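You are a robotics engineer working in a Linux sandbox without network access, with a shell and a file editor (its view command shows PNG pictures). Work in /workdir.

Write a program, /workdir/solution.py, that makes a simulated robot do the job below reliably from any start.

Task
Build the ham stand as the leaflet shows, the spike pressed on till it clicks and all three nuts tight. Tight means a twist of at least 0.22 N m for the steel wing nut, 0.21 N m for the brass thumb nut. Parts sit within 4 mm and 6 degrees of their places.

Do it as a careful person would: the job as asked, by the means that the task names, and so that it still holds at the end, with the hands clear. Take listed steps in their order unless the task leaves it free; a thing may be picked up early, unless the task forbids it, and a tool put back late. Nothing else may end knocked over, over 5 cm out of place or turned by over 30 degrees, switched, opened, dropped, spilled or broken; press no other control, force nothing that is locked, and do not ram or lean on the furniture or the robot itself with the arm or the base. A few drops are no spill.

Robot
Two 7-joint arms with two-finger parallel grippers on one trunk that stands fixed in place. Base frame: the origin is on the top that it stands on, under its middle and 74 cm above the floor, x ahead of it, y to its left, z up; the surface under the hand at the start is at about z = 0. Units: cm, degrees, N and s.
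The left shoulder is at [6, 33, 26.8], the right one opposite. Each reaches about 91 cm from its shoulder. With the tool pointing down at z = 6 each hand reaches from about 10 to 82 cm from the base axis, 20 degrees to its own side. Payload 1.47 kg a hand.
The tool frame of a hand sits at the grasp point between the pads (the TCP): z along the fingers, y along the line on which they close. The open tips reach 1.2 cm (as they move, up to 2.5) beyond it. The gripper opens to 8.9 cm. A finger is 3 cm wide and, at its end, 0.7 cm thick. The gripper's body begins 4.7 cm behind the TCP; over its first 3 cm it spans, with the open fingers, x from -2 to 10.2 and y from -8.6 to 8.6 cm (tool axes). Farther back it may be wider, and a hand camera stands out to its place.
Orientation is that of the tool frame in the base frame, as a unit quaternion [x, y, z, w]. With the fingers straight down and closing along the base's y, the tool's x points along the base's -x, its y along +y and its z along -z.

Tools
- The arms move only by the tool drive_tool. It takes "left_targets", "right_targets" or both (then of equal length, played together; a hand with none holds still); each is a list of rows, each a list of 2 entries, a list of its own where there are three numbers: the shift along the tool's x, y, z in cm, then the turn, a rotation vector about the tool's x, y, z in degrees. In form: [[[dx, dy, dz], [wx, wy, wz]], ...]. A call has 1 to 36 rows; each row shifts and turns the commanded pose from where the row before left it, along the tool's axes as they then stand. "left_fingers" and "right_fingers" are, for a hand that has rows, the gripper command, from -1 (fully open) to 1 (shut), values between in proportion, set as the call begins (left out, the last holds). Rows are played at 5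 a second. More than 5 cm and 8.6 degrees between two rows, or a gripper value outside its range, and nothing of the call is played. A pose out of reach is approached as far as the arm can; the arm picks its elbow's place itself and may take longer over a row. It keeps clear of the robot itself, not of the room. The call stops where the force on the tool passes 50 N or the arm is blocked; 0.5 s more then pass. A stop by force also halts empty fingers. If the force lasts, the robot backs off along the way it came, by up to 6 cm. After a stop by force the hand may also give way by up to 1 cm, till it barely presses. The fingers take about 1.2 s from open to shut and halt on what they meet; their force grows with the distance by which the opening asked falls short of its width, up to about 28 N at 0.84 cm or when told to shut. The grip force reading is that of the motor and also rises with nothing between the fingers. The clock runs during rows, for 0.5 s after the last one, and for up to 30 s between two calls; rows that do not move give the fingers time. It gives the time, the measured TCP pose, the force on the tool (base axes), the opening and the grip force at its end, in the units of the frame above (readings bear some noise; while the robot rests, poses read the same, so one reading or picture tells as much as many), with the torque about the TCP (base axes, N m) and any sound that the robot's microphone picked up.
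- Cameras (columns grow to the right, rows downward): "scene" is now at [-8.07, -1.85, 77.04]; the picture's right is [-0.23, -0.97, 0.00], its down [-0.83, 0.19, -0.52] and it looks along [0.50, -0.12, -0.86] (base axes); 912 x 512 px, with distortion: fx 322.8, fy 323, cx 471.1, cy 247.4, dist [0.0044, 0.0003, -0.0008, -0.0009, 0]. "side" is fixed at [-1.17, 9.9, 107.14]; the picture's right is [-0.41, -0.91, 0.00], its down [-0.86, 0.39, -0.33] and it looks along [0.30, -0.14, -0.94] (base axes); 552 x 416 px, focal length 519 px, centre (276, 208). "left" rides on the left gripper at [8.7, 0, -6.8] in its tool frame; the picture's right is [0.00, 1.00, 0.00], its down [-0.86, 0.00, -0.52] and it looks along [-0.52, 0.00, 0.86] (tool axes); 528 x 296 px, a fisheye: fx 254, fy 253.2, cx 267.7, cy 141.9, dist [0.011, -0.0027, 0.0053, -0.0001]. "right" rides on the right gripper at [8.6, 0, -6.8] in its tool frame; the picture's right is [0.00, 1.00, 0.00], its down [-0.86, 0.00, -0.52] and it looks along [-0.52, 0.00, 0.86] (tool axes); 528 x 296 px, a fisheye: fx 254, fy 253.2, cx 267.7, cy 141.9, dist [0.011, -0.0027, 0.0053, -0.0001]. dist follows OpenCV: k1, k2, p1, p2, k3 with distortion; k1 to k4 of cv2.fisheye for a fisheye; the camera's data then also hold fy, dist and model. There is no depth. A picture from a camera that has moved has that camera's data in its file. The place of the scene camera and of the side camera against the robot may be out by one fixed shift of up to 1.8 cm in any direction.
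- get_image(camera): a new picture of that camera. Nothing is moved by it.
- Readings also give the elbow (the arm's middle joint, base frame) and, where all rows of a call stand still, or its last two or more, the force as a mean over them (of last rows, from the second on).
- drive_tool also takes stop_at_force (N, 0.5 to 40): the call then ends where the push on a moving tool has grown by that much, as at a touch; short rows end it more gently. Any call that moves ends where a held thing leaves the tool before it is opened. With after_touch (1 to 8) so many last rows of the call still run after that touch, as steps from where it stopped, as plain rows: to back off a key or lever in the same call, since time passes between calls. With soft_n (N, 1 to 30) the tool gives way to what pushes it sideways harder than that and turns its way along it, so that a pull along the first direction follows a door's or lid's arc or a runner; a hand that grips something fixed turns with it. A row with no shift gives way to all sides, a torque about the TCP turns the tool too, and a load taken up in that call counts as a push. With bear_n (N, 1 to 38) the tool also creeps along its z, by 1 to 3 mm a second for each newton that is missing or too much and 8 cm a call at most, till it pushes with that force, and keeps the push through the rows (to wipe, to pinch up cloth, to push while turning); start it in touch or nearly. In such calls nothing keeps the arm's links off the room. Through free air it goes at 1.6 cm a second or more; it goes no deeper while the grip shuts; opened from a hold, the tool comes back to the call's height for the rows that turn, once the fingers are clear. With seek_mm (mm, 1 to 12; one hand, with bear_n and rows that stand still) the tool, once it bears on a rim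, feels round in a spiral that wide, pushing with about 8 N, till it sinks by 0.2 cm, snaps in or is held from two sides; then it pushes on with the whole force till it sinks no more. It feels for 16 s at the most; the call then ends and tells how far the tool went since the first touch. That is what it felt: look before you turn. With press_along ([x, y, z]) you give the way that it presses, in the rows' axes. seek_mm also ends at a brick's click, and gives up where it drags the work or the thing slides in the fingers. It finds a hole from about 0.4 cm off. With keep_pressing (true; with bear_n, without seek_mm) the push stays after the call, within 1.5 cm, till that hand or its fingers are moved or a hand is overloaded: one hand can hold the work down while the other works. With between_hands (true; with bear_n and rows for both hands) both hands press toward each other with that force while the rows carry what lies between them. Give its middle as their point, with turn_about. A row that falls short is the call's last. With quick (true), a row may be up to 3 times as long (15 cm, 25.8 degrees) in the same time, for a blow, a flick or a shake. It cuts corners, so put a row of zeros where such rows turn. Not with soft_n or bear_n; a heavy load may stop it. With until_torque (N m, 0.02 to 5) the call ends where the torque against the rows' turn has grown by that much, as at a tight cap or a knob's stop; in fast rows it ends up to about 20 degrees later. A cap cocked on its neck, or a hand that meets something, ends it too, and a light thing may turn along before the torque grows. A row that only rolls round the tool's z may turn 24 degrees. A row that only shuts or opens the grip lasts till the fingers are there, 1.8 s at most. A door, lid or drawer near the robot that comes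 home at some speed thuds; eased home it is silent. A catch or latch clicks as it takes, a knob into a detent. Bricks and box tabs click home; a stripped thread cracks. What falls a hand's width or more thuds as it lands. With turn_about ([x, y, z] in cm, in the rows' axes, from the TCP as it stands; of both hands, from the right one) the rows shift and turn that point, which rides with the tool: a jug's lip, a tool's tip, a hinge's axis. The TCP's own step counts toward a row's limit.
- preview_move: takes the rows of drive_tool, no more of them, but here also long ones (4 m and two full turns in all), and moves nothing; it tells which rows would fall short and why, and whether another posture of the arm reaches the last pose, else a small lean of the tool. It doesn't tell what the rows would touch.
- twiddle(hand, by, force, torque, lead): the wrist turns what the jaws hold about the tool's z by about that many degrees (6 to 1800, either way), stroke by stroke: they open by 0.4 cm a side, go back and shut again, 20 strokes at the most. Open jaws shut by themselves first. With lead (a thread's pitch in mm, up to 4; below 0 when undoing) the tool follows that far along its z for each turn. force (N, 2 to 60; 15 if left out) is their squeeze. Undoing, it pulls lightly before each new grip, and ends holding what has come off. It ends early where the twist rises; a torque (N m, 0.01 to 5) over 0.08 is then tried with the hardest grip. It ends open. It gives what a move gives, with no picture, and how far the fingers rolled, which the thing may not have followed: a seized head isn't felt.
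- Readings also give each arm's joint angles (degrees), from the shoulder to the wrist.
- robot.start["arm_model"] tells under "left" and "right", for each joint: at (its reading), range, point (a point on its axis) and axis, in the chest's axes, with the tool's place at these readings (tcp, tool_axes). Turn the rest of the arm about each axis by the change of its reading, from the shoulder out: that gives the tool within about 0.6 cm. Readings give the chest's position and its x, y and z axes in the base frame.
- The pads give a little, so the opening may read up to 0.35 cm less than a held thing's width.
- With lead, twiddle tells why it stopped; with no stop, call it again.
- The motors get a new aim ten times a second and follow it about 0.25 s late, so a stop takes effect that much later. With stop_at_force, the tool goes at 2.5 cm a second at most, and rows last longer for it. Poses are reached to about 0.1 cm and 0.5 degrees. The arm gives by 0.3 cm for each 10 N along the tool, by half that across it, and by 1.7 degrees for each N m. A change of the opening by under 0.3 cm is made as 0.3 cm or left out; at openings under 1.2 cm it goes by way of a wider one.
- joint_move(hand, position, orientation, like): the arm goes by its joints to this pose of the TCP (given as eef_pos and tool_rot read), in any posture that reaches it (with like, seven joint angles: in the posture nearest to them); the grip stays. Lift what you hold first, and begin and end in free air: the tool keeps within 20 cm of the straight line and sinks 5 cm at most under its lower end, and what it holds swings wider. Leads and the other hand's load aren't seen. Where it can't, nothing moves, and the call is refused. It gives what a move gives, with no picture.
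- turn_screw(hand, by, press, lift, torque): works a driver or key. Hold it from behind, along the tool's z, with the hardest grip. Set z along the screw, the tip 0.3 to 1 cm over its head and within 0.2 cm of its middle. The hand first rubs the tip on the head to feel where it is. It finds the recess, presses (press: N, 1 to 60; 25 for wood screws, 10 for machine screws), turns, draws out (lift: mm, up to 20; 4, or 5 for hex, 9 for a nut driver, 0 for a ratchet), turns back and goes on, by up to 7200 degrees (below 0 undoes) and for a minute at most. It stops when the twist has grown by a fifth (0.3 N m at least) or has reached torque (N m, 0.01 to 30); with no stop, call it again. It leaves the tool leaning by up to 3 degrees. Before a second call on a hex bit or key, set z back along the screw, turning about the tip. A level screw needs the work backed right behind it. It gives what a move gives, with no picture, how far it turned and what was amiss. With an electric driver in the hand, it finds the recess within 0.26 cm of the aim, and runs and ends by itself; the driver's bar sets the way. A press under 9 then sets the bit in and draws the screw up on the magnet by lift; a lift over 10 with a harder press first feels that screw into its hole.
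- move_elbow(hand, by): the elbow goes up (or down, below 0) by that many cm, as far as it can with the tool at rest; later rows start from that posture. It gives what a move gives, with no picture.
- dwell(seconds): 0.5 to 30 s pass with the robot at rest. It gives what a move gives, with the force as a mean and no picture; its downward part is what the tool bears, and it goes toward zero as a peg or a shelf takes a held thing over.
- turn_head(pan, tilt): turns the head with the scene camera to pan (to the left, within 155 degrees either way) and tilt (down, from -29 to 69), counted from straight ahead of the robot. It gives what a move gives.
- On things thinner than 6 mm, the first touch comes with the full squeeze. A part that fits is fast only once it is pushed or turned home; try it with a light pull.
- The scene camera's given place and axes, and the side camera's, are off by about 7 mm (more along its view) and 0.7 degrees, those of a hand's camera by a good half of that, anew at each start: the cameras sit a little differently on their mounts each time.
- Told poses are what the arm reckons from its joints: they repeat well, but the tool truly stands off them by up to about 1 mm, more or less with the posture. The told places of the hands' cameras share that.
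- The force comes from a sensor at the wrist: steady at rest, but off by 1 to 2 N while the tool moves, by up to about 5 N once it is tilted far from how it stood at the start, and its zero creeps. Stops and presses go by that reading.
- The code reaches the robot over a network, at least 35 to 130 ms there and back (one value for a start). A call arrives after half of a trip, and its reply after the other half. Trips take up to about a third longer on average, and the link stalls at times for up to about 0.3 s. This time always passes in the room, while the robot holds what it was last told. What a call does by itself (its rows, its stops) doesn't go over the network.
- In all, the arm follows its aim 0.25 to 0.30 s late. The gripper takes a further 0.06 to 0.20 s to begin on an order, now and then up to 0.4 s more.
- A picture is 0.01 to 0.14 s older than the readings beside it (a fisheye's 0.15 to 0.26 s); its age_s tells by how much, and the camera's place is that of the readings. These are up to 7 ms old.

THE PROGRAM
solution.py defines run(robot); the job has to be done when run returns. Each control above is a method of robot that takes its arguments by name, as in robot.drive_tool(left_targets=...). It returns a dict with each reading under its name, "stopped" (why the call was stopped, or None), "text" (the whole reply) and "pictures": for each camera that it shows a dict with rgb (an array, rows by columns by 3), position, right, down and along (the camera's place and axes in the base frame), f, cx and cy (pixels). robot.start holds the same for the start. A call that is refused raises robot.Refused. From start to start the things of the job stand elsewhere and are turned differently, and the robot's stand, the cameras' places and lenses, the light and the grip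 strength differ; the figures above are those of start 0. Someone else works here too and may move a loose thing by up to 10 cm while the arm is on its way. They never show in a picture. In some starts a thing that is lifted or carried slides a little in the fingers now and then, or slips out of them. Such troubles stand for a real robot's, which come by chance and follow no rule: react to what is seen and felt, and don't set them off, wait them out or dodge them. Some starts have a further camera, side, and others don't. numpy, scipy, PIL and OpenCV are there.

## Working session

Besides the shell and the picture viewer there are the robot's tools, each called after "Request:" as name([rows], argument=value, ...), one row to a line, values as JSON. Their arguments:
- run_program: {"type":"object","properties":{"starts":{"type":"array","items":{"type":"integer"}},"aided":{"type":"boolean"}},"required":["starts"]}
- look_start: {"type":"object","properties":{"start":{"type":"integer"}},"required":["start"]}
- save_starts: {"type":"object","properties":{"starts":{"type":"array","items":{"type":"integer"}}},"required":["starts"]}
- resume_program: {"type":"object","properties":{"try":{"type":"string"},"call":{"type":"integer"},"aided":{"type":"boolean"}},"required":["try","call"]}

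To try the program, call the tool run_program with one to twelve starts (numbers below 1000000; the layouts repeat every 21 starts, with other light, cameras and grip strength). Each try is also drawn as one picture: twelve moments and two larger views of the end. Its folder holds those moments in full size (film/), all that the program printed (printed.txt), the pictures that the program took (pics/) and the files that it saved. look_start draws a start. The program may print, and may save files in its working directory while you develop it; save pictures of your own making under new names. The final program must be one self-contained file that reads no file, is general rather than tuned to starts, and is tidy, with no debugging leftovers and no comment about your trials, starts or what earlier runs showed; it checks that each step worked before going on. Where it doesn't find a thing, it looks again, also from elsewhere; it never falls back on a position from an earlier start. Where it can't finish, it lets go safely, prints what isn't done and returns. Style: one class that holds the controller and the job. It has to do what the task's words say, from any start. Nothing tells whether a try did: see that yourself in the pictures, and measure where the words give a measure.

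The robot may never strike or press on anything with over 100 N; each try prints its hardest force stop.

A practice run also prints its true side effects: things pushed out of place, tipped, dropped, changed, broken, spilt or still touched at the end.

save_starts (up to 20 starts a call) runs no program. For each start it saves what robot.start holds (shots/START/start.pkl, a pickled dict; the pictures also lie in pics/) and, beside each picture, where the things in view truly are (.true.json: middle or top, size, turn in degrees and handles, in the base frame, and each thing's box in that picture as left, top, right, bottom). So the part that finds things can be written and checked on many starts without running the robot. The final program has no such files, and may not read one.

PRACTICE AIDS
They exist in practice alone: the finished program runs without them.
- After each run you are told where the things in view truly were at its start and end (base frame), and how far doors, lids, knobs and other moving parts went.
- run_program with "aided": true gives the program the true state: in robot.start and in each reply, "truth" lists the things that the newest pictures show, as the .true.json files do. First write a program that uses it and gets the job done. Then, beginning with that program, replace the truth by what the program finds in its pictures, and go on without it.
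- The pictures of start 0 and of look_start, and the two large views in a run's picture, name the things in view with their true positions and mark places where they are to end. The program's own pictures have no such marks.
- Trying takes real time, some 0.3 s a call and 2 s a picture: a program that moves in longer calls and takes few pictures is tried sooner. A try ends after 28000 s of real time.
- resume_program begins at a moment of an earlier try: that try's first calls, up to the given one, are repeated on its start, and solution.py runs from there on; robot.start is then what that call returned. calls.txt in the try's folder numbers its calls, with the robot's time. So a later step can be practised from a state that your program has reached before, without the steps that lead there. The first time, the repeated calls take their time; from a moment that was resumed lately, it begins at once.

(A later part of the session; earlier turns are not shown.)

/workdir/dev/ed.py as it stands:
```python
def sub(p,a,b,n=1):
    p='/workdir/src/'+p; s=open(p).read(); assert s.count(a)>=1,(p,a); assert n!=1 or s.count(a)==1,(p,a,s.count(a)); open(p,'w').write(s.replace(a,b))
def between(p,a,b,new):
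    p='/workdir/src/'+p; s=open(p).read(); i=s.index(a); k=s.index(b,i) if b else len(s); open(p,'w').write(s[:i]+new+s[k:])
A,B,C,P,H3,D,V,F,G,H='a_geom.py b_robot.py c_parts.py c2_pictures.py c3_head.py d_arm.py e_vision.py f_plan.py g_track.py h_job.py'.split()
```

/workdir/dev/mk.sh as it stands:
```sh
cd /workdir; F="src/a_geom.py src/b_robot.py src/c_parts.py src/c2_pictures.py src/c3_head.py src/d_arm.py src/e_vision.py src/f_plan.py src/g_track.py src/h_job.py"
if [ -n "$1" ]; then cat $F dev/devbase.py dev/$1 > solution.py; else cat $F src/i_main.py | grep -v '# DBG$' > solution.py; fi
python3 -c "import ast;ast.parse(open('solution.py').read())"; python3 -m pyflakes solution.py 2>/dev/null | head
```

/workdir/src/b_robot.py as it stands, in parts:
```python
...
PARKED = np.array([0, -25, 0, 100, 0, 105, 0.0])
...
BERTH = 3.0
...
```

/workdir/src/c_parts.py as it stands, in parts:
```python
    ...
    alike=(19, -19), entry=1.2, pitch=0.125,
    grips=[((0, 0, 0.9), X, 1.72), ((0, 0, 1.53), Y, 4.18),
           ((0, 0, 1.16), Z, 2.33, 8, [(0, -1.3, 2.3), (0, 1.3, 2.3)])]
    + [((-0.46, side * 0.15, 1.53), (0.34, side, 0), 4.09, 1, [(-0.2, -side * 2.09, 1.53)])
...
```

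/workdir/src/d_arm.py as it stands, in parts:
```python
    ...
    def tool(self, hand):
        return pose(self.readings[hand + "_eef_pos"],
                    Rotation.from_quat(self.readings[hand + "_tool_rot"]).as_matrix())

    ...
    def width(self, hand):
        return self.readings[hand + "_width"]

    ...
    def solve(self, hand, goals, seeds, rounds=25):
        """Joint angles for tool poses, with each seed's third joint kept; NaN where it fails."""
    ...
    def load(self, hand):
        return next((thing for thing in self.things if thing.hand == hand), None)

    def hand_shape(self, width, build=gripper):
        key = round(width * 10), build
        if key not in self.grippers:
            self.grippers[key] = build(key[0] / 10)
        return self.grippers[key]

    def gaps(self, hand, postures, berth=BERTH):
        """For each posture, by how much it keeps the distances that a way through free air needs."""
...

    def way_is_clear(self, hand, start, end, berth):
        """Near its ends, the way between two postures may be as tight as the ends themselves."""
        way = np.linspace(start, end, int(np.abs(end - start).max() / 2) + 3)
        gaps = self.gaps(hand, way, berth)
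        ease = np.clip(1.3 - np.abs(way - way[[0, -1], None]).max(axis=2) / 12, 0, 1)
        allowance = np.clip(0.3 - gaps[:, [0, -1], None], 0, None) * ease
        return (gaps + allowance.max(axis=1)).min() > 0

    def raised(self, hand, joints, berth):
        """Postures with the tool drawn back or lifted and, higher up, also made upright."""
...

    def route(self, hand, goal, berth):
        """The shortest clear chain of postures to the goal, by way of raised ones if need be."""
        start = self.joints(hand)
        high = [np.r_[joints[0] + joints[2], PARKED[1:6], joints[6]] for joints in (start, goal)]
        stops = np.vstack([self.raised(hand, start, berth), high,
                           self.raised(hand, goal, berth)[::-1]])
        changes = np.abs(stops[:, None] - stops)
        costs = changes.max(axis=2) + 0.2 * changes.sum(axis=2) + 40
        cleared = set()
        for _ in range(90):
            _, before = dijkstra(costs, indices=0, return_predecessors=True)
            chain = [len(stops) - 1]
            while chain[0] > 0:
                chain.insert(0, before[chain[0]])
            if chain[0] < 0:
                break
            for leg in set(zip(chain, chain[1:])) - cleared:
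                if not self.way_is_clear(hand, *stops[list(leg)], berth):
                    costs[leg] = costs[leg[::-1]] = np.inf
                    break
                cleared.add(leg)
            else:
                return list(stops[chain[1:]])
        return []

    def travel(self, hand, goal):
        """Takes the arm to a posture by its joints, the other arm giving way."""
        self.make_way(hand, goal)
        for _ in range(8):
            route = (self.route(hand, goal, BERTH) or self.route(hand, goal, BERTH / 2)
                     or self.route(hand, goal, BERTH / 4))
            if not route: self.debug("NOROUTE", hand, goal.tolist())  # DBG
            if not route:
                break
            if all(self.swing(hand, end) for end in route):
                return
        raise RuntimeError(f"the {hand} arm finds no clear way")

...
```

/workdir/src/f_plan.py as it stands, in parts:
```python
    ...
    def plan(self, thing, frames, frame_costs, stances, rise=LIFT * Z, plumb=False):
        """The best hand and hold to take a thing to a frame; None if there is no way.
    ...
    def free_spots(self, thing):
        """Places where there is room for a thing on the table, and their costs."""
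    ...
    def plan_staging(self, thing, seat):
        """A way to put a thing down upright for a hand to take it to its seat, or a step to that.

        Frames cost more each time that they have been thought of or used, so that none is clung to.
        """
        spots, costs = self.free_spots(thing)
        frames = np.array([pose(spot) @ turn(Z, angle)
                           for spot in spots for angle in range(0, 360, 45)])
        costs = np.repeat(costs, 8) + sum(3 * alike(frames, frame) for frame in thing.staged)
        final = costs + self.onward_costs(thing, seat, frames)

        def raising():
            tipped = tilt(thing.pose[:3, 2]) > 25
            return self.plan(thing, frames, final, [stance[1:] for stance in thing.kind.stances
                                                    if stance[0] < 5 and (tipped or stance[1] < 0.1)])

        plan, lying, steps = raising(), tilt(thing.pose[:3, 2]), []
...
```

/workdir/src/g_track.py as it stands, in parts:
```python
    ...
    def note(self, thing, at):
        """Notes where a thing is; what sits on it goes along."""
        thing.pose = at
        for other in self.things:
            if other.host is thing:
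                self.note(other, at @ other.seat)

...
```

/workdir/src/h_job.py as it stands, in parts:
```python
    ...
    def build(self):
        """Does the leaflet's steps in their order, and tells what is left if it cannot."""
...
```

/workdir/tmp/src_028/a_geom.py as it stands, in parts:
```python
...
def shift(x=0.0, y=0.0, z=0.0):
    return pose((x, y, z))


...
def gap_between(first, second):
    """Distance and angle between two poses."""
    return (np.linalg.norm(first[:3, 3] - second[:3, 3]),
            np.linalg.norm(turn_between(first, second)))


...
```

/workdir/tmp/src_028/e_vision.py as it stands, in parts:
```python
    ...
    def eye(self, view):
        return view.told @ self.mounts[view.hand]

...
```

```bash
cd /workdir; cat src/h_job.py src/i_main.py; cat dev/devbase.py dev/x1.py dev/x5.py
```

```text
    # ------------------------------------------------------------------ handling

    def grasp(self, thing):
        """Grips a thing, looking on the way down whether it is still there."""
        plan, hand = thing.plan, thing.plan.hand
        self.set_opening(hand, gaping(plan.width))
        self.approach(hand, plan.start, plan.pick)
        thing.pose = plan.pick @ inverse(plan.tool)
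        for back, step in ((3, 2.0), (0, 0.5)):
            if not self.confirm(thing, self.look(hand), RESTING):
                self.lose(thing, "is no longer where it was")
            tool = thing.pose @ plan.tool
            if (np.any(np.greater(gap_between(tool, plan.pick), (2, 25)))
                    or self.height(self.hand_shape(self.width(hand)), tool) < -0.12):
                raise RuntimeError(f"the {thing.kind.name} lies otherwise than it seemed")
            if self.move(hand, tool @ shift(z=-back), step, stop_at_force=6):
                self.barred.append((hand, tool))
                self.lose(thing, "could not be reached: the fingers met something")
        off = inverse(self.tool(hand)) @ tool
        self.set_opening(hand, plan.width - 0.3 if thing.kind is CUP else 0)
        self.debug("gripped", self.width(hand), plan.width, self.readings[hand + "_grip_force"], self.force(hand))  # DBG
        if self.is_empty(hand):
            self.barred.append((hand, tool))
            self.lose(thing, "is not between the fingers")
        thing.hand = hand
        thing.anchor = thing.grip = (shift(off[0, 3], 0, off[2, 3])
                                     @ turn(Y, turn_between(np.eye(4), off)[1]) @ inverse(plan.tool))

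    def take(self, thing):
        """Grips and lifts a thing; one that is stuck on a rod has to come right off it."""
        self.grasp(thing)
        hand = thing.hand
        if self.lift(hand, LIFT + thing.kind.entry * (thing.pose[2, 3] > 15), stop_at_force=14):
            self.barred.append((hand, thing.plan.pick))
            self.release(thing)
            self.lose(thing, "does not come away")
        self.regauge(thing)

    def held_pose(self, thing):
        return self.tool(thing.hand) @ thing.grip

    def has_shifted(self, thing):
        return gap_between(thing.grip, inverse(thing.plan.tool))[1] > 6

    def bring(self, thing, goal, step=0.5):
        """Moves a held thing to a pose; a turn too fine for the arm is left out."""
        at = self.held_pose(thing)
        if gap_between(at, goal)[1] < FINEST_TURN:
            goal = pose(goal[:3, 3], at[:3, :3])
        return self.move(thing.hand, goal @ inverse(thing.grip), step, stop_at_force=8)

    def wind(self, hand, axle, angle, step=5.0, **options):
        """Turns the hand clockwise about a frame's z; tells whether the call was stopped."""
        local, rows = inverse(self.tool(hand)) @ axle, int(np.clip(round(abs(angle) / step), 1, 36))
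        return self.drive(hand, [[[0, 0, 0], (-angle / rows * local[:3, 2]).tolist()]] * rows,
                          turn_about=local[:3, 3].tolist(), **options)

    def release(self, thing):
        hand = thing.hand
        thing.pose, thing.hand = self.held_pose(thing), None
        self.set_opening(hand, self.width(hand) + GAPE)
        self.move(hand, self.tool(hand) @ shift(z=-HOVER), 1.5)

    def leave(self, thing):
        """Lets go of a thing that touches the table, and looks how it has come to rest."""
        hand = thing.hand
        self.release(thing)
        thing.pose = settled(thing.kind, thing.pose)
        thing.sure &= self.confirm(thing, self.look(hand), RESTING)

    def stage(self, thing):
        """Sets a held thing down on the table; by touch alone if the hold is not understood."""
        plan, hand = thing.plan, thing.hand
        self.approach(hand, plan.end, plan.goal @ plan.tool)
        self.regauge(thing)
        if self.has_shifted(thing):
            raise RuntimeError(f"the {thing.kind.name} has shifted in the fingers")
        if thing.sure:
            self.bring(thing, shift(z=0.7) @ plan.goal, 1.0)
        self.lift(hand, -2.2 if thing.sure else -LIFT - 2, 0.1, stop_at_force=2)
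        thing.staged.append(plan.frame)
        self.debug("set down", self.height(thing.shape, self.held_pose(thing)))  # DBG
        self.leave(thing)

    def erect(self, upright):
        """Raises the lying upright by one of its rods, its foot staying on the table."""
        self.grasp(upright)
        foot = self.held_pose(upright) @ FOOT
        self.wind(upright.hand, foot, 90, 2.5, stop_at_force=25)
        self.debug("erected", self.held_pose(upright)[:3, 2:].T, self.force(upright.hand))  # DBG
        self.leave(upright)

    def drag(self, thing):
        """Draws a thing that lies too close to something else a little way into the open."""
        plan = self.plan_dragging(thing)
        if not plan:
            self.barred.clear()
            self.lose(thing, "is out of every hand's way")
        hand = plan.hand
        self.debug("drag", hand, plan.way, plan.pick[:3, 2:].T)  # DBG
        self.set_opening(hand, 0)
        self.approach(hand, plan.start, plan.pick)
        self.move(hand, plan.pick, 0.4, stop_at_force=4)
        self.drive(hand, [STILL] * 10 + self.rows(hand, pose(plan.way) @ self.tool(hand), 0.2),
                   **self.bearing(hand, 4))
        self.debug("dragged", self.tool(hand)[:3, 3] - plan.pick[:3, 3], self.force(hand))  # DBG
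        self.move(hand, self.tool(hand) @ shift(z=-HOVER), 1.5)
        thing.pose, thing.sure = pose(plan.way / 2) @ thing.pose, False

    # ------------------------------------------------------------------ mounting

    def aim(self, thing, host, seat, gap, sees_host):
        """Measures the hold and the host, and brings a held thing to this gap over its entry."""
        view = self.regauge(thing)
        if sees_host:
            self.check_host(host, view)
        if not thing.sure or self.has_shifted(thing):
            raise RuntimeError(f"the {thing.kind.name} has shifted in the fingers")
        self.bring(thing, shift(z=thing.kind.entry + gap) @ host.pose @ seat)

    def bearing(self, hand, force):
        return dict(bear_n=force, press_along=(-self.tool(hand)[2, :3]).tolist())

    def sink(self, thing, seat, force):
        """Lowers a held thing till it bears with this force, giving way to what guides it."""
        for _ in range(4):
            before = self.held_pose(thing)[2, 3]
            rows = int(np.clip(10 + 3.2 * (before - seat[2, 3]), 10, 36))
            self.drive(thing.hand, [STILL] * rows, soft_n=2, **self.bearing(thing.hand, force))
            now = self.held_pose(thing)[2, 3]
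            if now < seat[2, 3] + 0.12 or now > before - 0.1 or thing.kind.pitch:
                return

    def insert(self, thing, host):
        """Puts a held thing into its seat, a nut onto its thread; if it sticks, aims a bit aside."""
        plan, hand, kind = thing.plan, thing.hand, thing.kind
        seat = inverse(host.pose) @ plan.goal
        self.approach(hand, plan.end, plan.goal @ plan.tool)
        if kind.pitch:
            seat = seat @ turn(Z, 90)
            self.wind(hand, self.held_pose(thing), -90, 22.5)
        self.aim(thing, host, seat, 0.9, True)
        closing = unit((seat @ plan.tool)[:3, 1] * (1, 1, 0))
        for k, (across, along) in enumerate(RETRIES):
            aimed = pose(along * closing + across * np.cross(closing, Z)) @ seat
            self.aim(thing, host, aimed, 0.3, kind not in (SADDLE, BAR))
            self.debug("aimed", self.off(thing, host, seat))  # DBG
            self.sink(thing, host.pose @ seat, 4 if kind.pitch else 8 if k else 5)
            self.debug("sunk", self.off(thing, host, seat))  # DBG
            gap = (self.held_pose(thing) - host.pose @ seat)[2, 3]
            if gap < kind.entry + 0.3 and self.catch(thing) if kind.pitch else gap < 0.5:
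                thing.host, thing.seat = host, seat
                return
            self.lift(hand, kind.entry + 0.9 - (self.held_pose(thing) - host.pose @ seat)[2, 3])
        thing.sure, thing.plan.failed = False, True
        raise RuntimeError(f"the {kind.name} does not go onto its seat")

    def catch(self, nut):
        """Gives a held nut half a turn and tells by a light pull whether the thread has it."""
        hand, start = nut.hand, self.tool(nut.hand)
        self.wind(hand, self.held_pose(nut), 180, until_torque=TWIST, **self.bearing(hand, 3))
        self.rest()
        before = self.tool(hand)[2, 3]
        self.lift(hand, 0.6, 0.05, stop_at_force=4)
        self.debug("catch", before - start[2, 3], self.tool(hand)[2, 3] - before, self.force(hand))  # DBG
        if self.tool(hand)[2, 3] < before + 0.3:
            return True
        self.lift(hand, 0.6)
        self.wind(hand, self.held_pose(nut), -gap_between(start, self.tool(hand))[1], 20)
        return False

    def twist(self, hand):
        return self.readings[hand + "_wrist_torque"][2]

    def stroke(self, nut):
        """Grips a nut and gives it half a turn; tells whether it has come tight on the way.

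        Where the twist rises, the hand goes on in small steps, so as to read it at rest.
        """
        hand = nut.plan.hand
        start, idle = self.tool(hand), self.twist(hand)
        self.set_opening(hand, 0)
        if self.is_empty(hand):
            self.lose(nut, "is not on its thread")
        while True:
            left = 180 - (turn_between(start, self.tool(hand))[2] + 90) % 360 + 90
            if left < 3 or not self.wind(hand, nut.pose, left, until_torque=0.2):
                return False
            twists = [0, 0]
            for _ in range(24):
                self.wind(hand, nut.pose, 0.6)
                twists.append(self.twist(hand) - idle)
                self.debug("ramp", round(self.twist(hand) - idle, 2), turn_between(start, self.tool(hand))[2].round(1))  # DBG
                if np.mean(twists[-3:]) > TWIST:
                    return True

    def screw(self, nut):
        """Runs a nut down in half turns, letting go between them, until it is tight."""
        plan, hand, host = nut.plan, nut.plan.hand, nut.host
        start = shift(z=plan.tool[2, 3]) @ nut.seat @ pose(axes=plan.tool[:3, :3])
        for count in range(24):
            gap = max((nut.pose - host.pose @ nut.seat)[2, 3] - nut.kind.pitch / 2, 0)
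            back = (turn_between(self.tool(hand), host.pose @ start)[2] - 90) % 360 - 270
            self.drive(hand, [[[0, 0, 0], [0, 0, back / 9]]] * 9)
            if count % 3 == 0:
                self.check_host(host, self.look(hand))
            nut.pose = shift(z=gap) @ host.pose @ nut.seat
            self.move(hand, shift(z=gap) @ host.pose @ start)
            tight = self.stroke(nut)
            self.debug("stroke", count, round(gap, 2), tight, self.readings[hand + "_wrist_torque"], self.force(hand), self.width(hand))  # DBG
            self.set_opening(hand, SWEEP)
            if tight:
                return
        self.lose(nut, "does not get tight")

    def press(self, spike):
        """Takes the spike by its cone, where the fingers cannot slide off, and pushes till it clicks."""
        plan, hand = spike.plan, spike.plan.hand
        self.move(hand, spike.pose @ shift(z=2.4 + fingertip(1.0)) @ pose(axes=plan.tool[:3, :3]))
        self.set_opening(hand, 0)
        self.debug("cone", self.width(hand), self.force(hand))  # DBG
        if not 0.6 < self.width(hand) < 1.45:
            self.lose(spike, "is not on its stud")
        for force in (14, 26, 38):
            if not self.clicked:
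                self.drive(hand, [STILL] * 14, soft_n=2, **self.bearing(hand, force))
                self.debug("press", (self.tool(hand) @ shift(z=fingertip(1)) - spike.pose)[:3, 3], self.force(hand), self.width(hand), self.clicked)  # DBG
        if not self.clicked:
            self.lift(hand, -0.6, 0.05)
        self.set_opening(hand, plan.width + GAPE)
        if not self.clicked:
            self.lose(spike, "has not clicked")

    def finish(self, thing):
        """Lets go of a thing that is in its seat, makes it fast if it has to be, and checks it."""
        plan, hand, kind = thing.plan, thing.plan.hand, thing.kind
        in_hand, thing.hand = thing.hand, None
        if in_hand:
            thing.pose = self.tool(hand) @ thing.grip
        self.set_opening(hand, SWEEP if kind.pitch else plan.width + GAPE)
        if not in_hand:
            self.approach(hand, plan.end, plan.goal @ plan.tool)
            self.check_host(thing.host, self.look(hand))
        if kind.pitch:
            self.screw(thing)
        self.note(thing, thing.host.pose @ thing.seat)
        if kind is SPIKE and not self.clicked:
            self.press(thing)
        self.move(hand, self.tool(hand) @ shift(z=-HOVER), 1.5)
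        if not (kind.pitch or kind is SPIKE):
            self.check_seated(thing, self.look(hand))
        thing.done = True

    def recover(self):
        """Draws the hands out into free air: a loaded one upwards, an empty one along its fingers."""
        for hand in HANDS:
            load = self.load(hand)
            if not load and self.width(hand) < SWEEP:
                self.set_opening(hand, self.width(hand) + GAPE)
            for _ in range(4):
                if self.gaps(hand, self.joints(hand)[None])[3:].min() < -0.5:
                    tool = self.tool(hand)
                    self.move(hand, shift(z=3) @ tool if load else tool @ shift(z=-3), 1.0,
                              stop_at_force=20)
            if load:
                self.regauge(load)

    # ------------------------------------------------------------------- the job

    def choose(self, kind, seat):
        """The part to go on with: one that is in hand or half mounted, else the nearest."""
        parts = [thing for thing in self.things if thing.kind is kind and not thing.done
                 and (thing.sure or thing.hand)]
        if not parts:
            raise RuntimeError(f"no {kind.name} is to be seen")
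        return min(parts, key=lambda thing: (not (thing.hand or thing.host), thing.pose[2, 2] < 0.9,
                                             np.linalg.norm((thing.pose - seat)[:3, 3])))

    def advance(self, kind, host_kind, seat):
        """Does what a step of the leaflet needs next; tells whether the step is then done."""
        host = next(thing for thing in self.things if thing.kind is host_kind)
        for thing in self.missing():
            if thing.kind is kind and thing.pose is not None and host.sure:
                off = (thing.pose - host.pose @ seat) @ np.r_[kind.shape.middle, 1]
                if np.linalg.norm(off[:2]) < 3 and self.inspect_seat(thing, host, seat):
                    return True
        self.search()
        thing = self.choose(kind, host.pose @ seat)
        if not thing.host:
            self.fetch(thing, host, host.pose @ seat)
        if thing.host:
            self.checkpoint(f"in{sum(t.done for t in self.things)}")  # DBG
            self.finish(thing)
        return thing.done

    def fetch(self, thing, host, seat):
        """Takes a thing to its seat or, if no hand can, to a better place."""
        if thing.hand:
            ready = thing.sure and not thing.plan.failed
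        else:
            ready = tilt(thing.pose[:3, 2]) < 3
        flat = thing.kind is UPRIGHT and not thing.hand and abs(thing.pose[2, 0]) > 0.8
        seating = self.plan_seating(thing, seat) if ready else None
        plan = seating or (self.plan_erecting(thing) if flat else self.plan_staging(thing, seat))
        if not (plan or thing.hand):
            return self.drag(thing)
        if not plan:
            self.barred.clear()
            raise RuntimeError(f"the {thing.kind.name} cannot be put down anywhere")
        thing.plan = plan
        self.debug("plan", thing.kind.name, plan.hand, bool(seating), round(plan.cost, 1), plan.width, plan.goal[:3, 3], tilt(plan.goal[:3, 2]).round())  # DBG
        if flat:
            return self.erect(thing)
        if not thing.hand:
            self.take(thing)
            if not thing.sure or self.has_shifted(thing):
                return
        if seating:
            self.insert(thing, host)
        else:
            self.stage(thing)

    def persist(self, action, *arguments):
        """Repeats an action until it tells that it is done, setting things right after setbacks."""
        for _ in range(25):
            try:
                if action(*arguments):
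                    return
            except (RuntimeError, self.robot.Refused) as setback:
                print(f"Setback: {setback}.")
                self.debug("SETBACK", setback)  # DBG
                with suppress(RuntimeError, self.robot.Refused):
                    self.recover()
        raise RuntimeError("after too many setbacks")

    def let_go(self, thing):
        """Sets a held thing down at a free spot or, failing that, on whatever is under it."""
        with suppress(RuntimeError, self.robot.Refused):
            plan = self.plan_staging(thing, thing.pose)
            if plan:
                thing.plan = plan
                self.stage(thing)
        if thing.hand:
            with suppress(RuntimeError, self.robot.Refused):
                self.lift(thing.hand, -self.held_pose(thing)[2, 3] - 2, 0.5, stop_at_force=3)
                self.release(thing)

    def build(self):
        """Does the leaflet's steps in their order, and tells what is left if it cannot."""
        try:
            self.persist(self.survey)
            self.report()  # DBG
            for step in STEPS:
                self.persist(self.advance, *step)
                self.checkpoint(f"done{sum(t.done for t in self.things) - 1}")  # DBG
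            print("The ham stand is built.")
        except RuntimeError as failure:
            for thing in filter(None, map(self.load, HANDS)):
                self.let_go(thing)
            left = [thing.kind.name for thing in self.things[2:] if not thing.done]
            print(f"Stopped {failure}. Not mounted: {', '.join(left)}.")


def run(robot):
    HamStand(robot).build()


import pickle,os
np.set_printoptions(precision=2, suppress=True, linewidth=170)
TN={'ham stand board':BOARD,'wooden upright':UPRIGHT,'dark brace':BRACE,'steel spacer':SPACER,'hoof saddle':SADDLE,'clamp bar':BAR,'red drip cup':CUP,'black cradle':CRADLE,'steel wing nut':WING_NUT,'brass thumb nut':THUMB_NUT,'blunt spike':SPIKE,'leaflet':LEAFLET}
def truepose(t):
    k=TN[t['name']]; y=t['yaw']+(-90 if k is WING_NUT else 18 if k is THUMB_NUT else 0)
    return shift(*t['centre'][:2])@turn(Z,y+(180 if k in(SPIKE,WING_NUT) else 0))@k.rests[0]
class Counter:
    def __init__(s,robot): s.r=robot; s.n=0; s.start=robot.start; s.Refused=robot.Refused; s.log=open('log.txt','w'); s.truth=None
    def __getattr__(s,name):
        def f(**kw):
            s.n+=1
            try: r=getattr(s.r,name)(**kw)
            except s.Refused as e:
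                s.log.write(f'{s.n} {name} REFUSED {e} {kw}\n'); s.log.flush(); raise
            if r.get('truth'): s.truth=r['truth']
            k={a:(f'{len(b)}x{np.round(b[0],2).tolist()}' if a.endswith('targets') else np.round(b,2).tolist() if isinstance(b,list) else b) for a,b in kw.items()}
            extra=[l for l in [l.split('; the commanded')[0] for l in r['text'].split('\n')] if not l.startswith(('left_','right_','chest','head','time','left joints allow','right joints allow'))] if name!='get_image' else ''
            h=kw.get('hand') or ('left' if 'left_targets' in kw else 'right' if 'right_targets' in kw else None)
            st=' '.join(str(r.get(h+x)) for x in('_eef_pos','_ft_force','_wrist_torque','_width')) if h else ''
            s.log.write(f"{s.n} t={r.get('time')} {name} {k} -> {st} {extra}\n"); s.log.flush()
            return r
        return f
class Dev(HamStand):
    def __init__(s,robot):
        robot=Counter(robot)
        if 'arm_model' not in robot.start: robot.start=dict(robot.start,**{k:v for k,v in pickle.load(open('/workdir/runs/006_start0/start.pkl','rb')).items() if k=='arm_model'})
        super().__init__(robot)
    def debug(s,*a): s.robot.log.write('   # '+' '.join(map(str,a))+'\n'); s.robot.log.flush()
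    def look(s,hand):
        v=super().look(hand)
        pickle.dump((v.lens,{k:x for k,x in s.readings.items() if k!='pictures'},dict(s.state(),truth=s.robot.truth)),open(f'v{s.robot.n:04d}.pkl','wb'))
        return v
    def state(s):
        ix=lambda t:None if t is None else [u is t for u in s.things].index(True)
        return dict(things=[dict(vars(t),kind=None,shape=None,host=ix(t.host)) for t in s.things],mounts=s.mounts,calibrated=s.calibrated,table=s.table,arms=s.arms)
    def restore(s,st):
        for t,d in zip(s.things,st['things']):
            vars(t).update({k:v for k,v in d.items() if k not in('kind','shape')}); t.host=None if d['host'] is None else s.things[d['host']]
        s.mounts,s.calibrated,s.table,s.arms=st['mounts'],st['calibrated'],st['table'],st['arms']
    def checkpoint(s,name,extra=None):
        pickle.dump((s.state(),extra,s.robot.n),open(f'cp_{name}.pkl','wb')); s.debug(f'[cp {name} call {s.robot.n}]')
    def resume(s,d,name):
        st,extra,s.robot.n=pickle.load(open(f'/workdir/runs/{d}/cp_{name}.pkl','rb')); s.restore(st); return extra
    def resume_view(s,d,n):
        s.restore(pickle.load(open(f'/workdir/runs/{d}/v{n:04d}.pkl','rb'))[2]); s.robot.n=n
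    def report(s):
        s.checkpoint('survey'); tr=[t for t in (s.robot.start.get('truth') or []) if t['name'] in TN]; out=[]
        pickle.dump(tr,open('truth.pkl','wb'))
        for th in s.things:
            if th.pose is None: out.append('NONE '+th.kind.name); continue
            e=min([(np.linalg.norm(carry(th.pose,th.shape.middle[None])-carry(truepose(t),th.shape.middle[None])),min(gap_between(th.pose,truepose(t)@q)[1] for q in th.kind.symmetries)) for t in tr if TN[t['name']] is th.kind],default=(0,0))
            if any(u is not th and u.pose is not None and u.kind is th.kind and gap_between(u.pose,th.pose)[0]<1.5 for u in s.things): out.append('TWICE '+th.kind.name)
            if not th.sure or e[0]>.7 or (e[1]>22 and not th.kind.round): out.append(f"{th.kind.name}{'' if th.sure else '?'} {e[0]:.1f} {e[1]:.0f}")
        if out: print('survey:',', '.join(out))
    def off(s,th,host,seat):
        at=s.tool(th.hand)@th.grip; S=host.pose@seat
        return f"{host.pose[:3,:3].T@(at-S)[:3,3]} {host.pose[:3,:3].T@S[:3,:3]@turn_between(S,at)} F{s.force(th.hand)}"
def show(r): return [l[:70] for l in r['text'].split('\n') if not l.startswith(('left','right','chest','head'))]
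class Stop(Exception): pass
class Data(Dev):
    dropped=None; nd=0; sb=[]
    def debug(s,*a):
        super().debug(*a)
        if a[0]=='DROP': s.dropped=next(t for t in s.things if t.hand and t.kind.name==a[1]); print('DROP',s.robot.n,*a[1:])
        if a[0]=='SETBACK':
            s.sb.append((sum(t.done for t in s.things),str(a[1])))
            if s.sb[-3:]==[s.sb[-1]]*3 and 'left the f' not in s.sb[-1][1] or s.readings['time']>2300: raise Stop(s.sb[-1])
    def look(s,hand):
        v=super().look(hand); v.truth=s.robot.truth; v.n=s.robot.n; return v
    def search(s):
        if s.dropped is not None:
            th,s.dropped=s.dropped,None
            V=[v for h in HANDS for v in s.overview(h,46)]; C=[]
            known=[carry(t.pose,t.shape.middle[None])[0] for t in s.things if t.kind is th.kind and t.sure]
            tr=[t for v in V for t in v.truth if TN.get(t['name']) is th.kind and all(np.linalg.norm(k-t['centre'])>2 for k in known)]
            if tr:
                c=np.array(tr[-1]['centre']); print('  lies at',c,tr[-1].get('size'),'on board',carry(inverse(s.board.pose),c[None])[0])
                for h in s.nearest_hands(c):
                    tools=[viewpoint(c,hd+60*k,lean,23+1.3*th.shape.radius+f) for k,(lean,f) in enumerate([(35,0),(20,0),(20,8),(35,16)]) for hd in (0,120,240)]
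                    C+=s.views_from(h,tools,5-len(C)) if len(C)<3 else []
            else: print('  not in view')
            pickle.dump((s.things.index(th) if 0 else [t is th for t in s.things].index(True),[v.n for v in V],[v.n for v in C],tr[-1] if tr else None),open(f'drop{s.nd}.pkl','wb')); s.nd+=1
        super().search()
def run(robot):
    j=Data(robot)
    try: j.build()
    except Exception as e:
        import traceback; print('EXC',traceback.format_exc()[-250:] if not isinstance(e,(Stop,RuntimeError)) else e)
    import time; print('done',sum(t.done for t in j.things),'cpu',round(time.process_time()),'t',j.readings['time'],'calls',j.robot.n)
# focused: drop parts at free spots, then bring them upright again
class Stop(Exception): pass
class Ready(Exception): pass
class Data(Dev):
    rec=None; sb=0
    def debug(s,*a):
        super().debug(*a)
        if s.rec is None: return
        if a[0]=='DROP': s.rec.append('D')
        if a[0]=='found': s.rec.append(f"f{a[2][1:]}"+(f"t{tilt(a[4]):.0f}" if tilt(a[4])>3 else '')+('r' if a[1]=='wing nut' and abs(a[4][1])>.2 else ''))
        if a[0]=='drag': s.rec.append('DRAG')
        if a[0]=='plan': s.rec.append(f's{a[5]}>{a[7]:.0f}')
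        if a[0]=='gripped' and abs(a[1]-a[2])>.15: s.rec.append(f'g{a[1]}')
        if a[0]=='erected': s.rec.append(f'E{a[1][0,2]:.2f}')
        if a[0]=='SETBACK':
            s.sb+=1
            if 'left the f' not in str(a[1]): s.rec.append('['+' '.join(str(a[1]).split()[-3:])+']')
        if s.sb>4 or len(s.rec)>14: raise Stop
    def again(s,thing,seat):
        s.search()
        if not (thing.sure or thing.hand): raise RuntimeError('not to be seen')
        if not thing.hand and tilt(thing.pose[:3,2])<3 and s.plan_seating(thing,seat): return True
        with supposed(s,plan_seating=lambda th,S:None if th.pose is not None else HamStand.plan_seating(s,th,S)): s.fetch(thing,None,seat)
    plan_seating=None
Data.plan_seating=HamStand.plan_seating
def run(robot):
    import time,traceback
    j=Data(robot); j.plan_seating=lambda th,S:HamStand.plan_seating(j,th,S); rng=np.random.default_rng(int(abs(robot.start['left_eef_pos'][0]*1000))); out=[]
    j.persist(j.survey); j.report(); U=next(t for t in j.things if t.kind is UPRIGHT); U0=j.board.pose@STEPS[4][2]
    for n in ORDER:
        kind,hk,seat=STEPS[n]; th=j.things[2+n]; S=(j.board.pose if hk is BOARD else U0)@seat; j.rec=None; j.sb=0
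        try:
            try:
                if j.missing(): j.search()
                spots,c=j.free_spots(th); fr=np.array([pose(p)@turn(Z,a) for p in spots for a in range(0,360,45)])
                if kind is UPRIGHT:
                    with supposed(th,pose=kind.rests[1]): spots,c=j.free_spots(th)
                    fr=np.array([pose(p)@turn(Z,a) for p in spots for a in range(0,360,45)]); st=[(0,shift(-9)@on_table(th.shape,turn(Y,25))@shift(0))]
                else: st=[j.makeshift(th)]
                th.plan=j.plan(th,fr,np.repeat(c,8)+rng.uniform(0,2,len(fr)),st); h=th.plan.hand
                j.take(th); j.approach(h,th.plan.end,th.plan.goal@th.plan.tool)
                if kind is UPRIGHT: j.bring(th,shift(z=.3)@th.plan.goal,1.0)
                j.rec=[]; out.append((f'{kind.name[:3]}@{j.robot.n}',j.rec))
                j.robot.drive_tool(**{h+'_targets':[STILL]*5,h+'_fingers':1-2*(j.width(h)+(5 if kind is UPRIGHT else .7))/OPEN})
                if kind is UPRIGHT: j.readings[h+'_grip_force']=0; th.hand=None; th.sure=False; th.pose=shift(*th.plan.frame[:2,3])@kind.rests[0]; j.lift(h,12); j.rest(2)
                else: j.set_opening(h,0)
            except RuntimeError as e:
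                if j.rec is None: j.rec=[]; out.append((f'{kind.name[:3]}@{j.robot.n} nat',j.rec))
                j.recover()
            j.persist(j.again,th,S); j.rec.append('OK')
        except Stop:
            j.rec=None
            for t in filter(None,map(j.load,HANDS)): j.let_go(t)
        except Exception: print('EXC',traceback.format_exc()[-300:]); j.rec=None
    print('; '.join(a+' '+' '.join(r) for a,r in out))
    print('cpu',round(time.process_time()),'calls',j.robot.n)
ORDER=(11,12,1,2,4)
```

```bash
cd /workdir/dev; cp -r ../src ../tmp/src_029; cat t38.py; cat > e1.py <<'EOF'
from ed import *
sub(G,'''            return False
        self.note(thing, at)
        return True
''','''            return False
        height = self.height(thing.shape, at)
        self.note(thing, shift(z=-height * (abs(height) < 0.3)) @ at)
        return True
''')
sub(C,'''           ((0, 0, 1.16), Z, 2.33, 8, [(0, -1.3, 2.3), (0, 1.3, 2.3)])]''','''           ((0, 0, 1.16), Z, 2.33, 8)]''')
sub(C,'''    grips=[((0, 0, 0.9), X, 1.72), ((0, 0, 1.53), Y, 4.18),
           ((0, 0, 1.16), Z, 2.33, 8)]''','''    grips=[((0, 0, 0.9), X, 1.72), ((0, 0, 1.53), Y, 4.18), ((0, 0, 1.16), Z, 2.33, 8)]''')
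sub(H,'''            if (np.any(np.greater(gap_between(tool, plan.pick), (2, 25)))
                    or self.height(self.hand_shape(self.width(hand)), tool) < -0.12):
''','''            if np.any(np.greater(gap_between(tool, plan.pick), (2, 25))) or self.touches(hand, tool):
''')
sub(D,'''    def way_is_clear(''','''    def touches(self, hand, tool):
        """Whether the arm would meet anything if the tool drove to a pose near by."""
        joints = self.solve(hand, tool[None], self.joints(hand)[None])
        return np.isnan(joints).any() or self.gaps(hand, joints, 0)[2:].min() < -0.12

    def way_is_clear(''')
sub(F,'''        spots, costs = self.free_spots(thing)
        frames =''','''        spots, costs = self.free_spots(thing)
        if not len(spots):
            return None
        frames =''')
EOF
python3 e1.py; bash mk.sh x1.py; time python3 t38.py
```

```text
from ov import *
j,v=load('/workdir/runs/029_start8',199); hand='right'
goal=np.array([73.19,15.18,0,121.6,0.05,41.86,-4.13]); s=j.joints(hand); print(s,j.joints('left'),j.tool('left')[:3,3])
print(j.gaps(hand,np.array([s,goal]),.75).T)
for name,q in (('start',s),('goal',goal)):
    R=j.raised(hand,q,.75); print(name,len(R),[j.way_is_clear(hand,q,r,.75) for r in R[1:]])
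    hi=np.r_[q[0]+q[2],PARKED[1:6],q[6]]; print(hi,j.gaps(hand,hi[None],.75).T,j.way_is_clear(hand,q,hi,.75))
print(j.arms_gap(hand,np.linspace(s,goal,12),j.joints('left')))
[ 110.6  -51.1    0.2  164.8    1.1   66.9 -123.1] [ 50.7  10.3 -95.8  95.1   0.4  94.9  -0.6] [37.6  62.31 35.74]
[[ 1.5  27.97 21.05  3.25 15.88]
 [ 7.5  11.07  6.82  3.25  7.57]]
start 17 [np.True_, np.True_, np.True_, np.True_, np.False_, np.True_, np.True_, np.True_, np.True_, np.True_, np.True_, np.True_, np.True_, np.False_, np.True_, np.True_]
[ 110.8  -25.     0.   100.     0.   105.  -123.1] [[-4.55 25.25 21.05  3.25 45.3 ]] False
goal 21 [np.True_, np.True_, np.True_, np.True_, np.True_, np.True_, np.True_, np.True_, np.True_, np.True_, np.True_, np.True_, np.True_, np.True_, np.True_, np.True_, np.True_, np.True_, np.True_, np.True_]
[ 73.19 -25.     0.   100.     0.   105.    -4.13] [[ 7.5  18.66 21.05  3.25 45.3 ]] True
[28.47 26.52 23.73 20.69 17.86 15.43 11.57  7.11  5.04  6.05  7.46 11.57]
real	0m3.823s
user	0m3.745s
sys	0m0.107s
```

```bash
cd /workdir/dev; cat > e1.py <<'EOF'
from ed import *
between(D,'''    def route(self''','''        changes = np.abs(stops''','''    def detours(self, hand, start, goal, count, berth):
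        """Clear postures, drawn at random round the straight way between two others."""
        low, high = self.arms[hand].limits
        postures = np.linspace(start, goal, count) + self.chance.normal(0, 20, (count, 7))
        postures = np.vstack([start, np.clip(postures, low + 8, high - 8)])
        return postures[1:][self.gaps(hand, postures, berth)[:, 1:].min(axis=0) > 0.5]

    def route(self, hand, goal, berth, detours):
        """The shortest clear chain of postures to the goal, by way of raised ones if need be."""
        start = self.joints(hand)
        high = [np.r_[joints[0] + joints[2], PARKED[1:6], joints[6]] for joints in (start, goal)]
        stops = np.vstack([self.raised(hand, start, berth), high,
                           self.detours(hand, start, goal, detours, berth),
                           self.raised(hand, goal, berth)[::-1]])
''')
sub(D,'''            route = (self.route(hand, goal, BERTH) or self.route(hand, goal, BERTH / 2)
                     or self.route(hand, goal, BERTH / 4))
''','''            route = next(filter(None, (self.route(hand, goal, BERTH / share, detours)
                                       for detours in (0, 60) for share in (1, 2, 4))), None)
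''')
EOF
python3 e1.py; sed -n '/def detours/,/changes = /p' ../src/d_arm.py; bash mk.sh x1.py; cat > t39.py <<'EOF'
from ov import *
import time
j,v=load('/workdir/runs/029_start8',199); hand='right'
goal=np.array([73.19,15.18,0,121.6,0.05,41.86,-4.13])
for det in (0,60,60,60):
  for b in (3,1.5,.75):
    t=time.time(); r=j.route(hand,goal,b,det); print(det,b,len(r),round(time.time()-t,1), np.round(r[:-1]).tolist())
EOF
python3 t39.py
```

```text
    def detours(self, hand, start, goal, count, berth):
        """Clear postures, drawn at random round the straight way between two others."""
        low, high = self.arms[hand].limits
        postures = np.linspace(start, goal, count) + self.chance.normal(0, 20, (count, 7))
        postures = np.vstack([start, np.clip(postures, low + 8, high - 8)])
        return postures[1:][self.gaps(hand, postures, berth)[:, 1:].min(axis=0) > 0.5]

    def route(self, hand, goal, berth, detours):
        """The shortest clear chain of postures to the goal, by way of raised ones if need be."""
        start = self.joints(hand)
        high = [np.r_[joints[0] + joints[2], PARKED[1:6], joints[6]] for joints in (start, goal)]
        stops = np.vstack([self.raised(hand, start, berth), high,
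                           self.detours(hand, start, goal, detours, berth),
                           self.raised(hand, goal, berth)[::-1]])
        changes = np.abs(stops[:, None] - stops)
0 3 0 1.3 []
0 1.5 0 1.3 []
0 0.75 0 1.3 []
60 3 2 0.7 [[84.0, -63.0, -11.0, 157.0, 9.0, 87.0, -122.0]]
60 1.5 0 1.2 []
60 0.75 3 1.2 [[92.0, -41.0, -2.0, 166.0, -17.0, 83.0, -109.0], [83.0, -31.0, -10.0, 149.0, 2.0, 77.0, -41.0]]
60 3 0 1.2 []
60 1.5 0 1.2 []
60 0.75 0 1.2 []
60 3 0 1.2 []
60 1.5 0 1.3 []
60 0.75 0 1.3 []
```

```bash
cd /workdir/dev; cat > e1.py <<'EOF'
from ed import *
between(D,'''    def detours(self''','''        changes = np.abs(stops''','''    def detours(self, hand, ends, berth):
        """Clear postures near the ends of a way: with the arm swung round, or drawn at random."""
        low, high = self.arms[hand].limits
        changes = np.vstack([np.outer((-40, -20, 20, 40), np.eye(7)[0]),
                             self.chance.normal(0, 20, (20, 7))])
        postures = np.clip(np.vstack([end + changes for end in ends]), low + 8, high - 8)
        return postures[self.gaps(hand, postures, berth).min(axis=0) > 0]

    def route(self, hand, goal, berth, winding):
        """The shortest clear chain of postures to the goal, by way of raised ones if need be."""
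        start = self.joints(hand)
        between = [np.r_[joints[0] + joints[2], PARKED[1:6], joints[6]] for joints in (start, goal)]
        between += list(self.detours(hand, (start, goal), berth)) if winding else []
        stops = np.vstack([self.raised(hand, start, berth), between,
                           self.raised(hand, goal, berth)[::-1]])
''')
sub(D,'''            route = next(filter(None, (self.route(hand, goal, BERTH / share, detours)
                                       for detours in (0, 60) for share in (1, 2, 4))), None)
''','''            route = next(filter(None, (self.route(hand, goal, BERTH / share, winding)
                                       for winding in (False, True) for share in (1, 2, 4))), None)
''')
sub(D,"for _ in range(90):","for _ in range(400 if winding else 90):")
EOF
python3 e1.py; bash mk.sh x1.py; sed -i 's/(0,60,60,60)/(1,1)/' t39.py; python3 t39.py
```

```text
1 3 2 0.5 [[86.0, -66.0, -11.0, 158.0, 9.0, 88.0, -126.0]]
1 1.5 3 3.4 [[110.0, -52.0, 0.0, 149.0, 1.0, 84.0, -123.0], [101.0, -90.0, -26.0, 173.0, 0.0, 61.0, -90.0]]
1 0.75 2 0.2 [[91.0, -40.0, -6.0, 171.0, -24.0, 84.0, -99.0]]
1 3 2 1.5 [[104.0, -101.0, -17.0, 161.0, 31.0, 70.0, -95.0]]
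1 1.5 3 3.4 [[94.0, -59.0, 3.0, 173.0, -2.0, 76.0, -96.0], [71.0, -51.0, 0.0, 165.0, 1.0, 67.0, -123.0]]
1 0.75 2 0.5 [[85.0, -49.0, -15.0, 173.0, 1.0, 75.0, -129.0]]
```

```bash
cd /workdir/dev; cat > x6.py <<'EOF'
# natural full job with logs, needs no aid
class Stop(Exception): pass
class Data(Dev):
    sb=[]
    def debug(s,*a):
        super().debug(*a)
        if a[0]=='SETBACK':
            s.sb.append((sum(t.done for t in s.things),str(a[1]))); print('  @',s.robot.n)
            if s.sb[-5:]==[s.sb[-1]]*5 and 'left the f' not in s.sb[-1][1] or s.readings['time']>3500: raise Stop(s.sb[-1])
        if a[0]=='drag': print('drag @',s.robot.n)
def run(robot):
    j=Data(robot)
    try: j.build()
    except Exception as e:
        import traceback; print('EXC',traceback.format_exc()[-350:] if not isinstance(e,(Stop,RuntimeError)) else e)
    import time; print('done',sum(t.done for t in j.things),'cpu',round(time.process_time()),'t',j.readings['time'],'calls',j.robot.n)
EOF
bash mk.sh x6.py; df -h /workdir /tmp | cat; du -sh /workdir/runs
```

```text
Filesystem      Size  Used Avail Use% Mounted on
/dev/vda        252G  9.3G   72G  12% /
/dev/vda        252G  9.3G   72G  12% /
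7.7G	/workdir/runs
```

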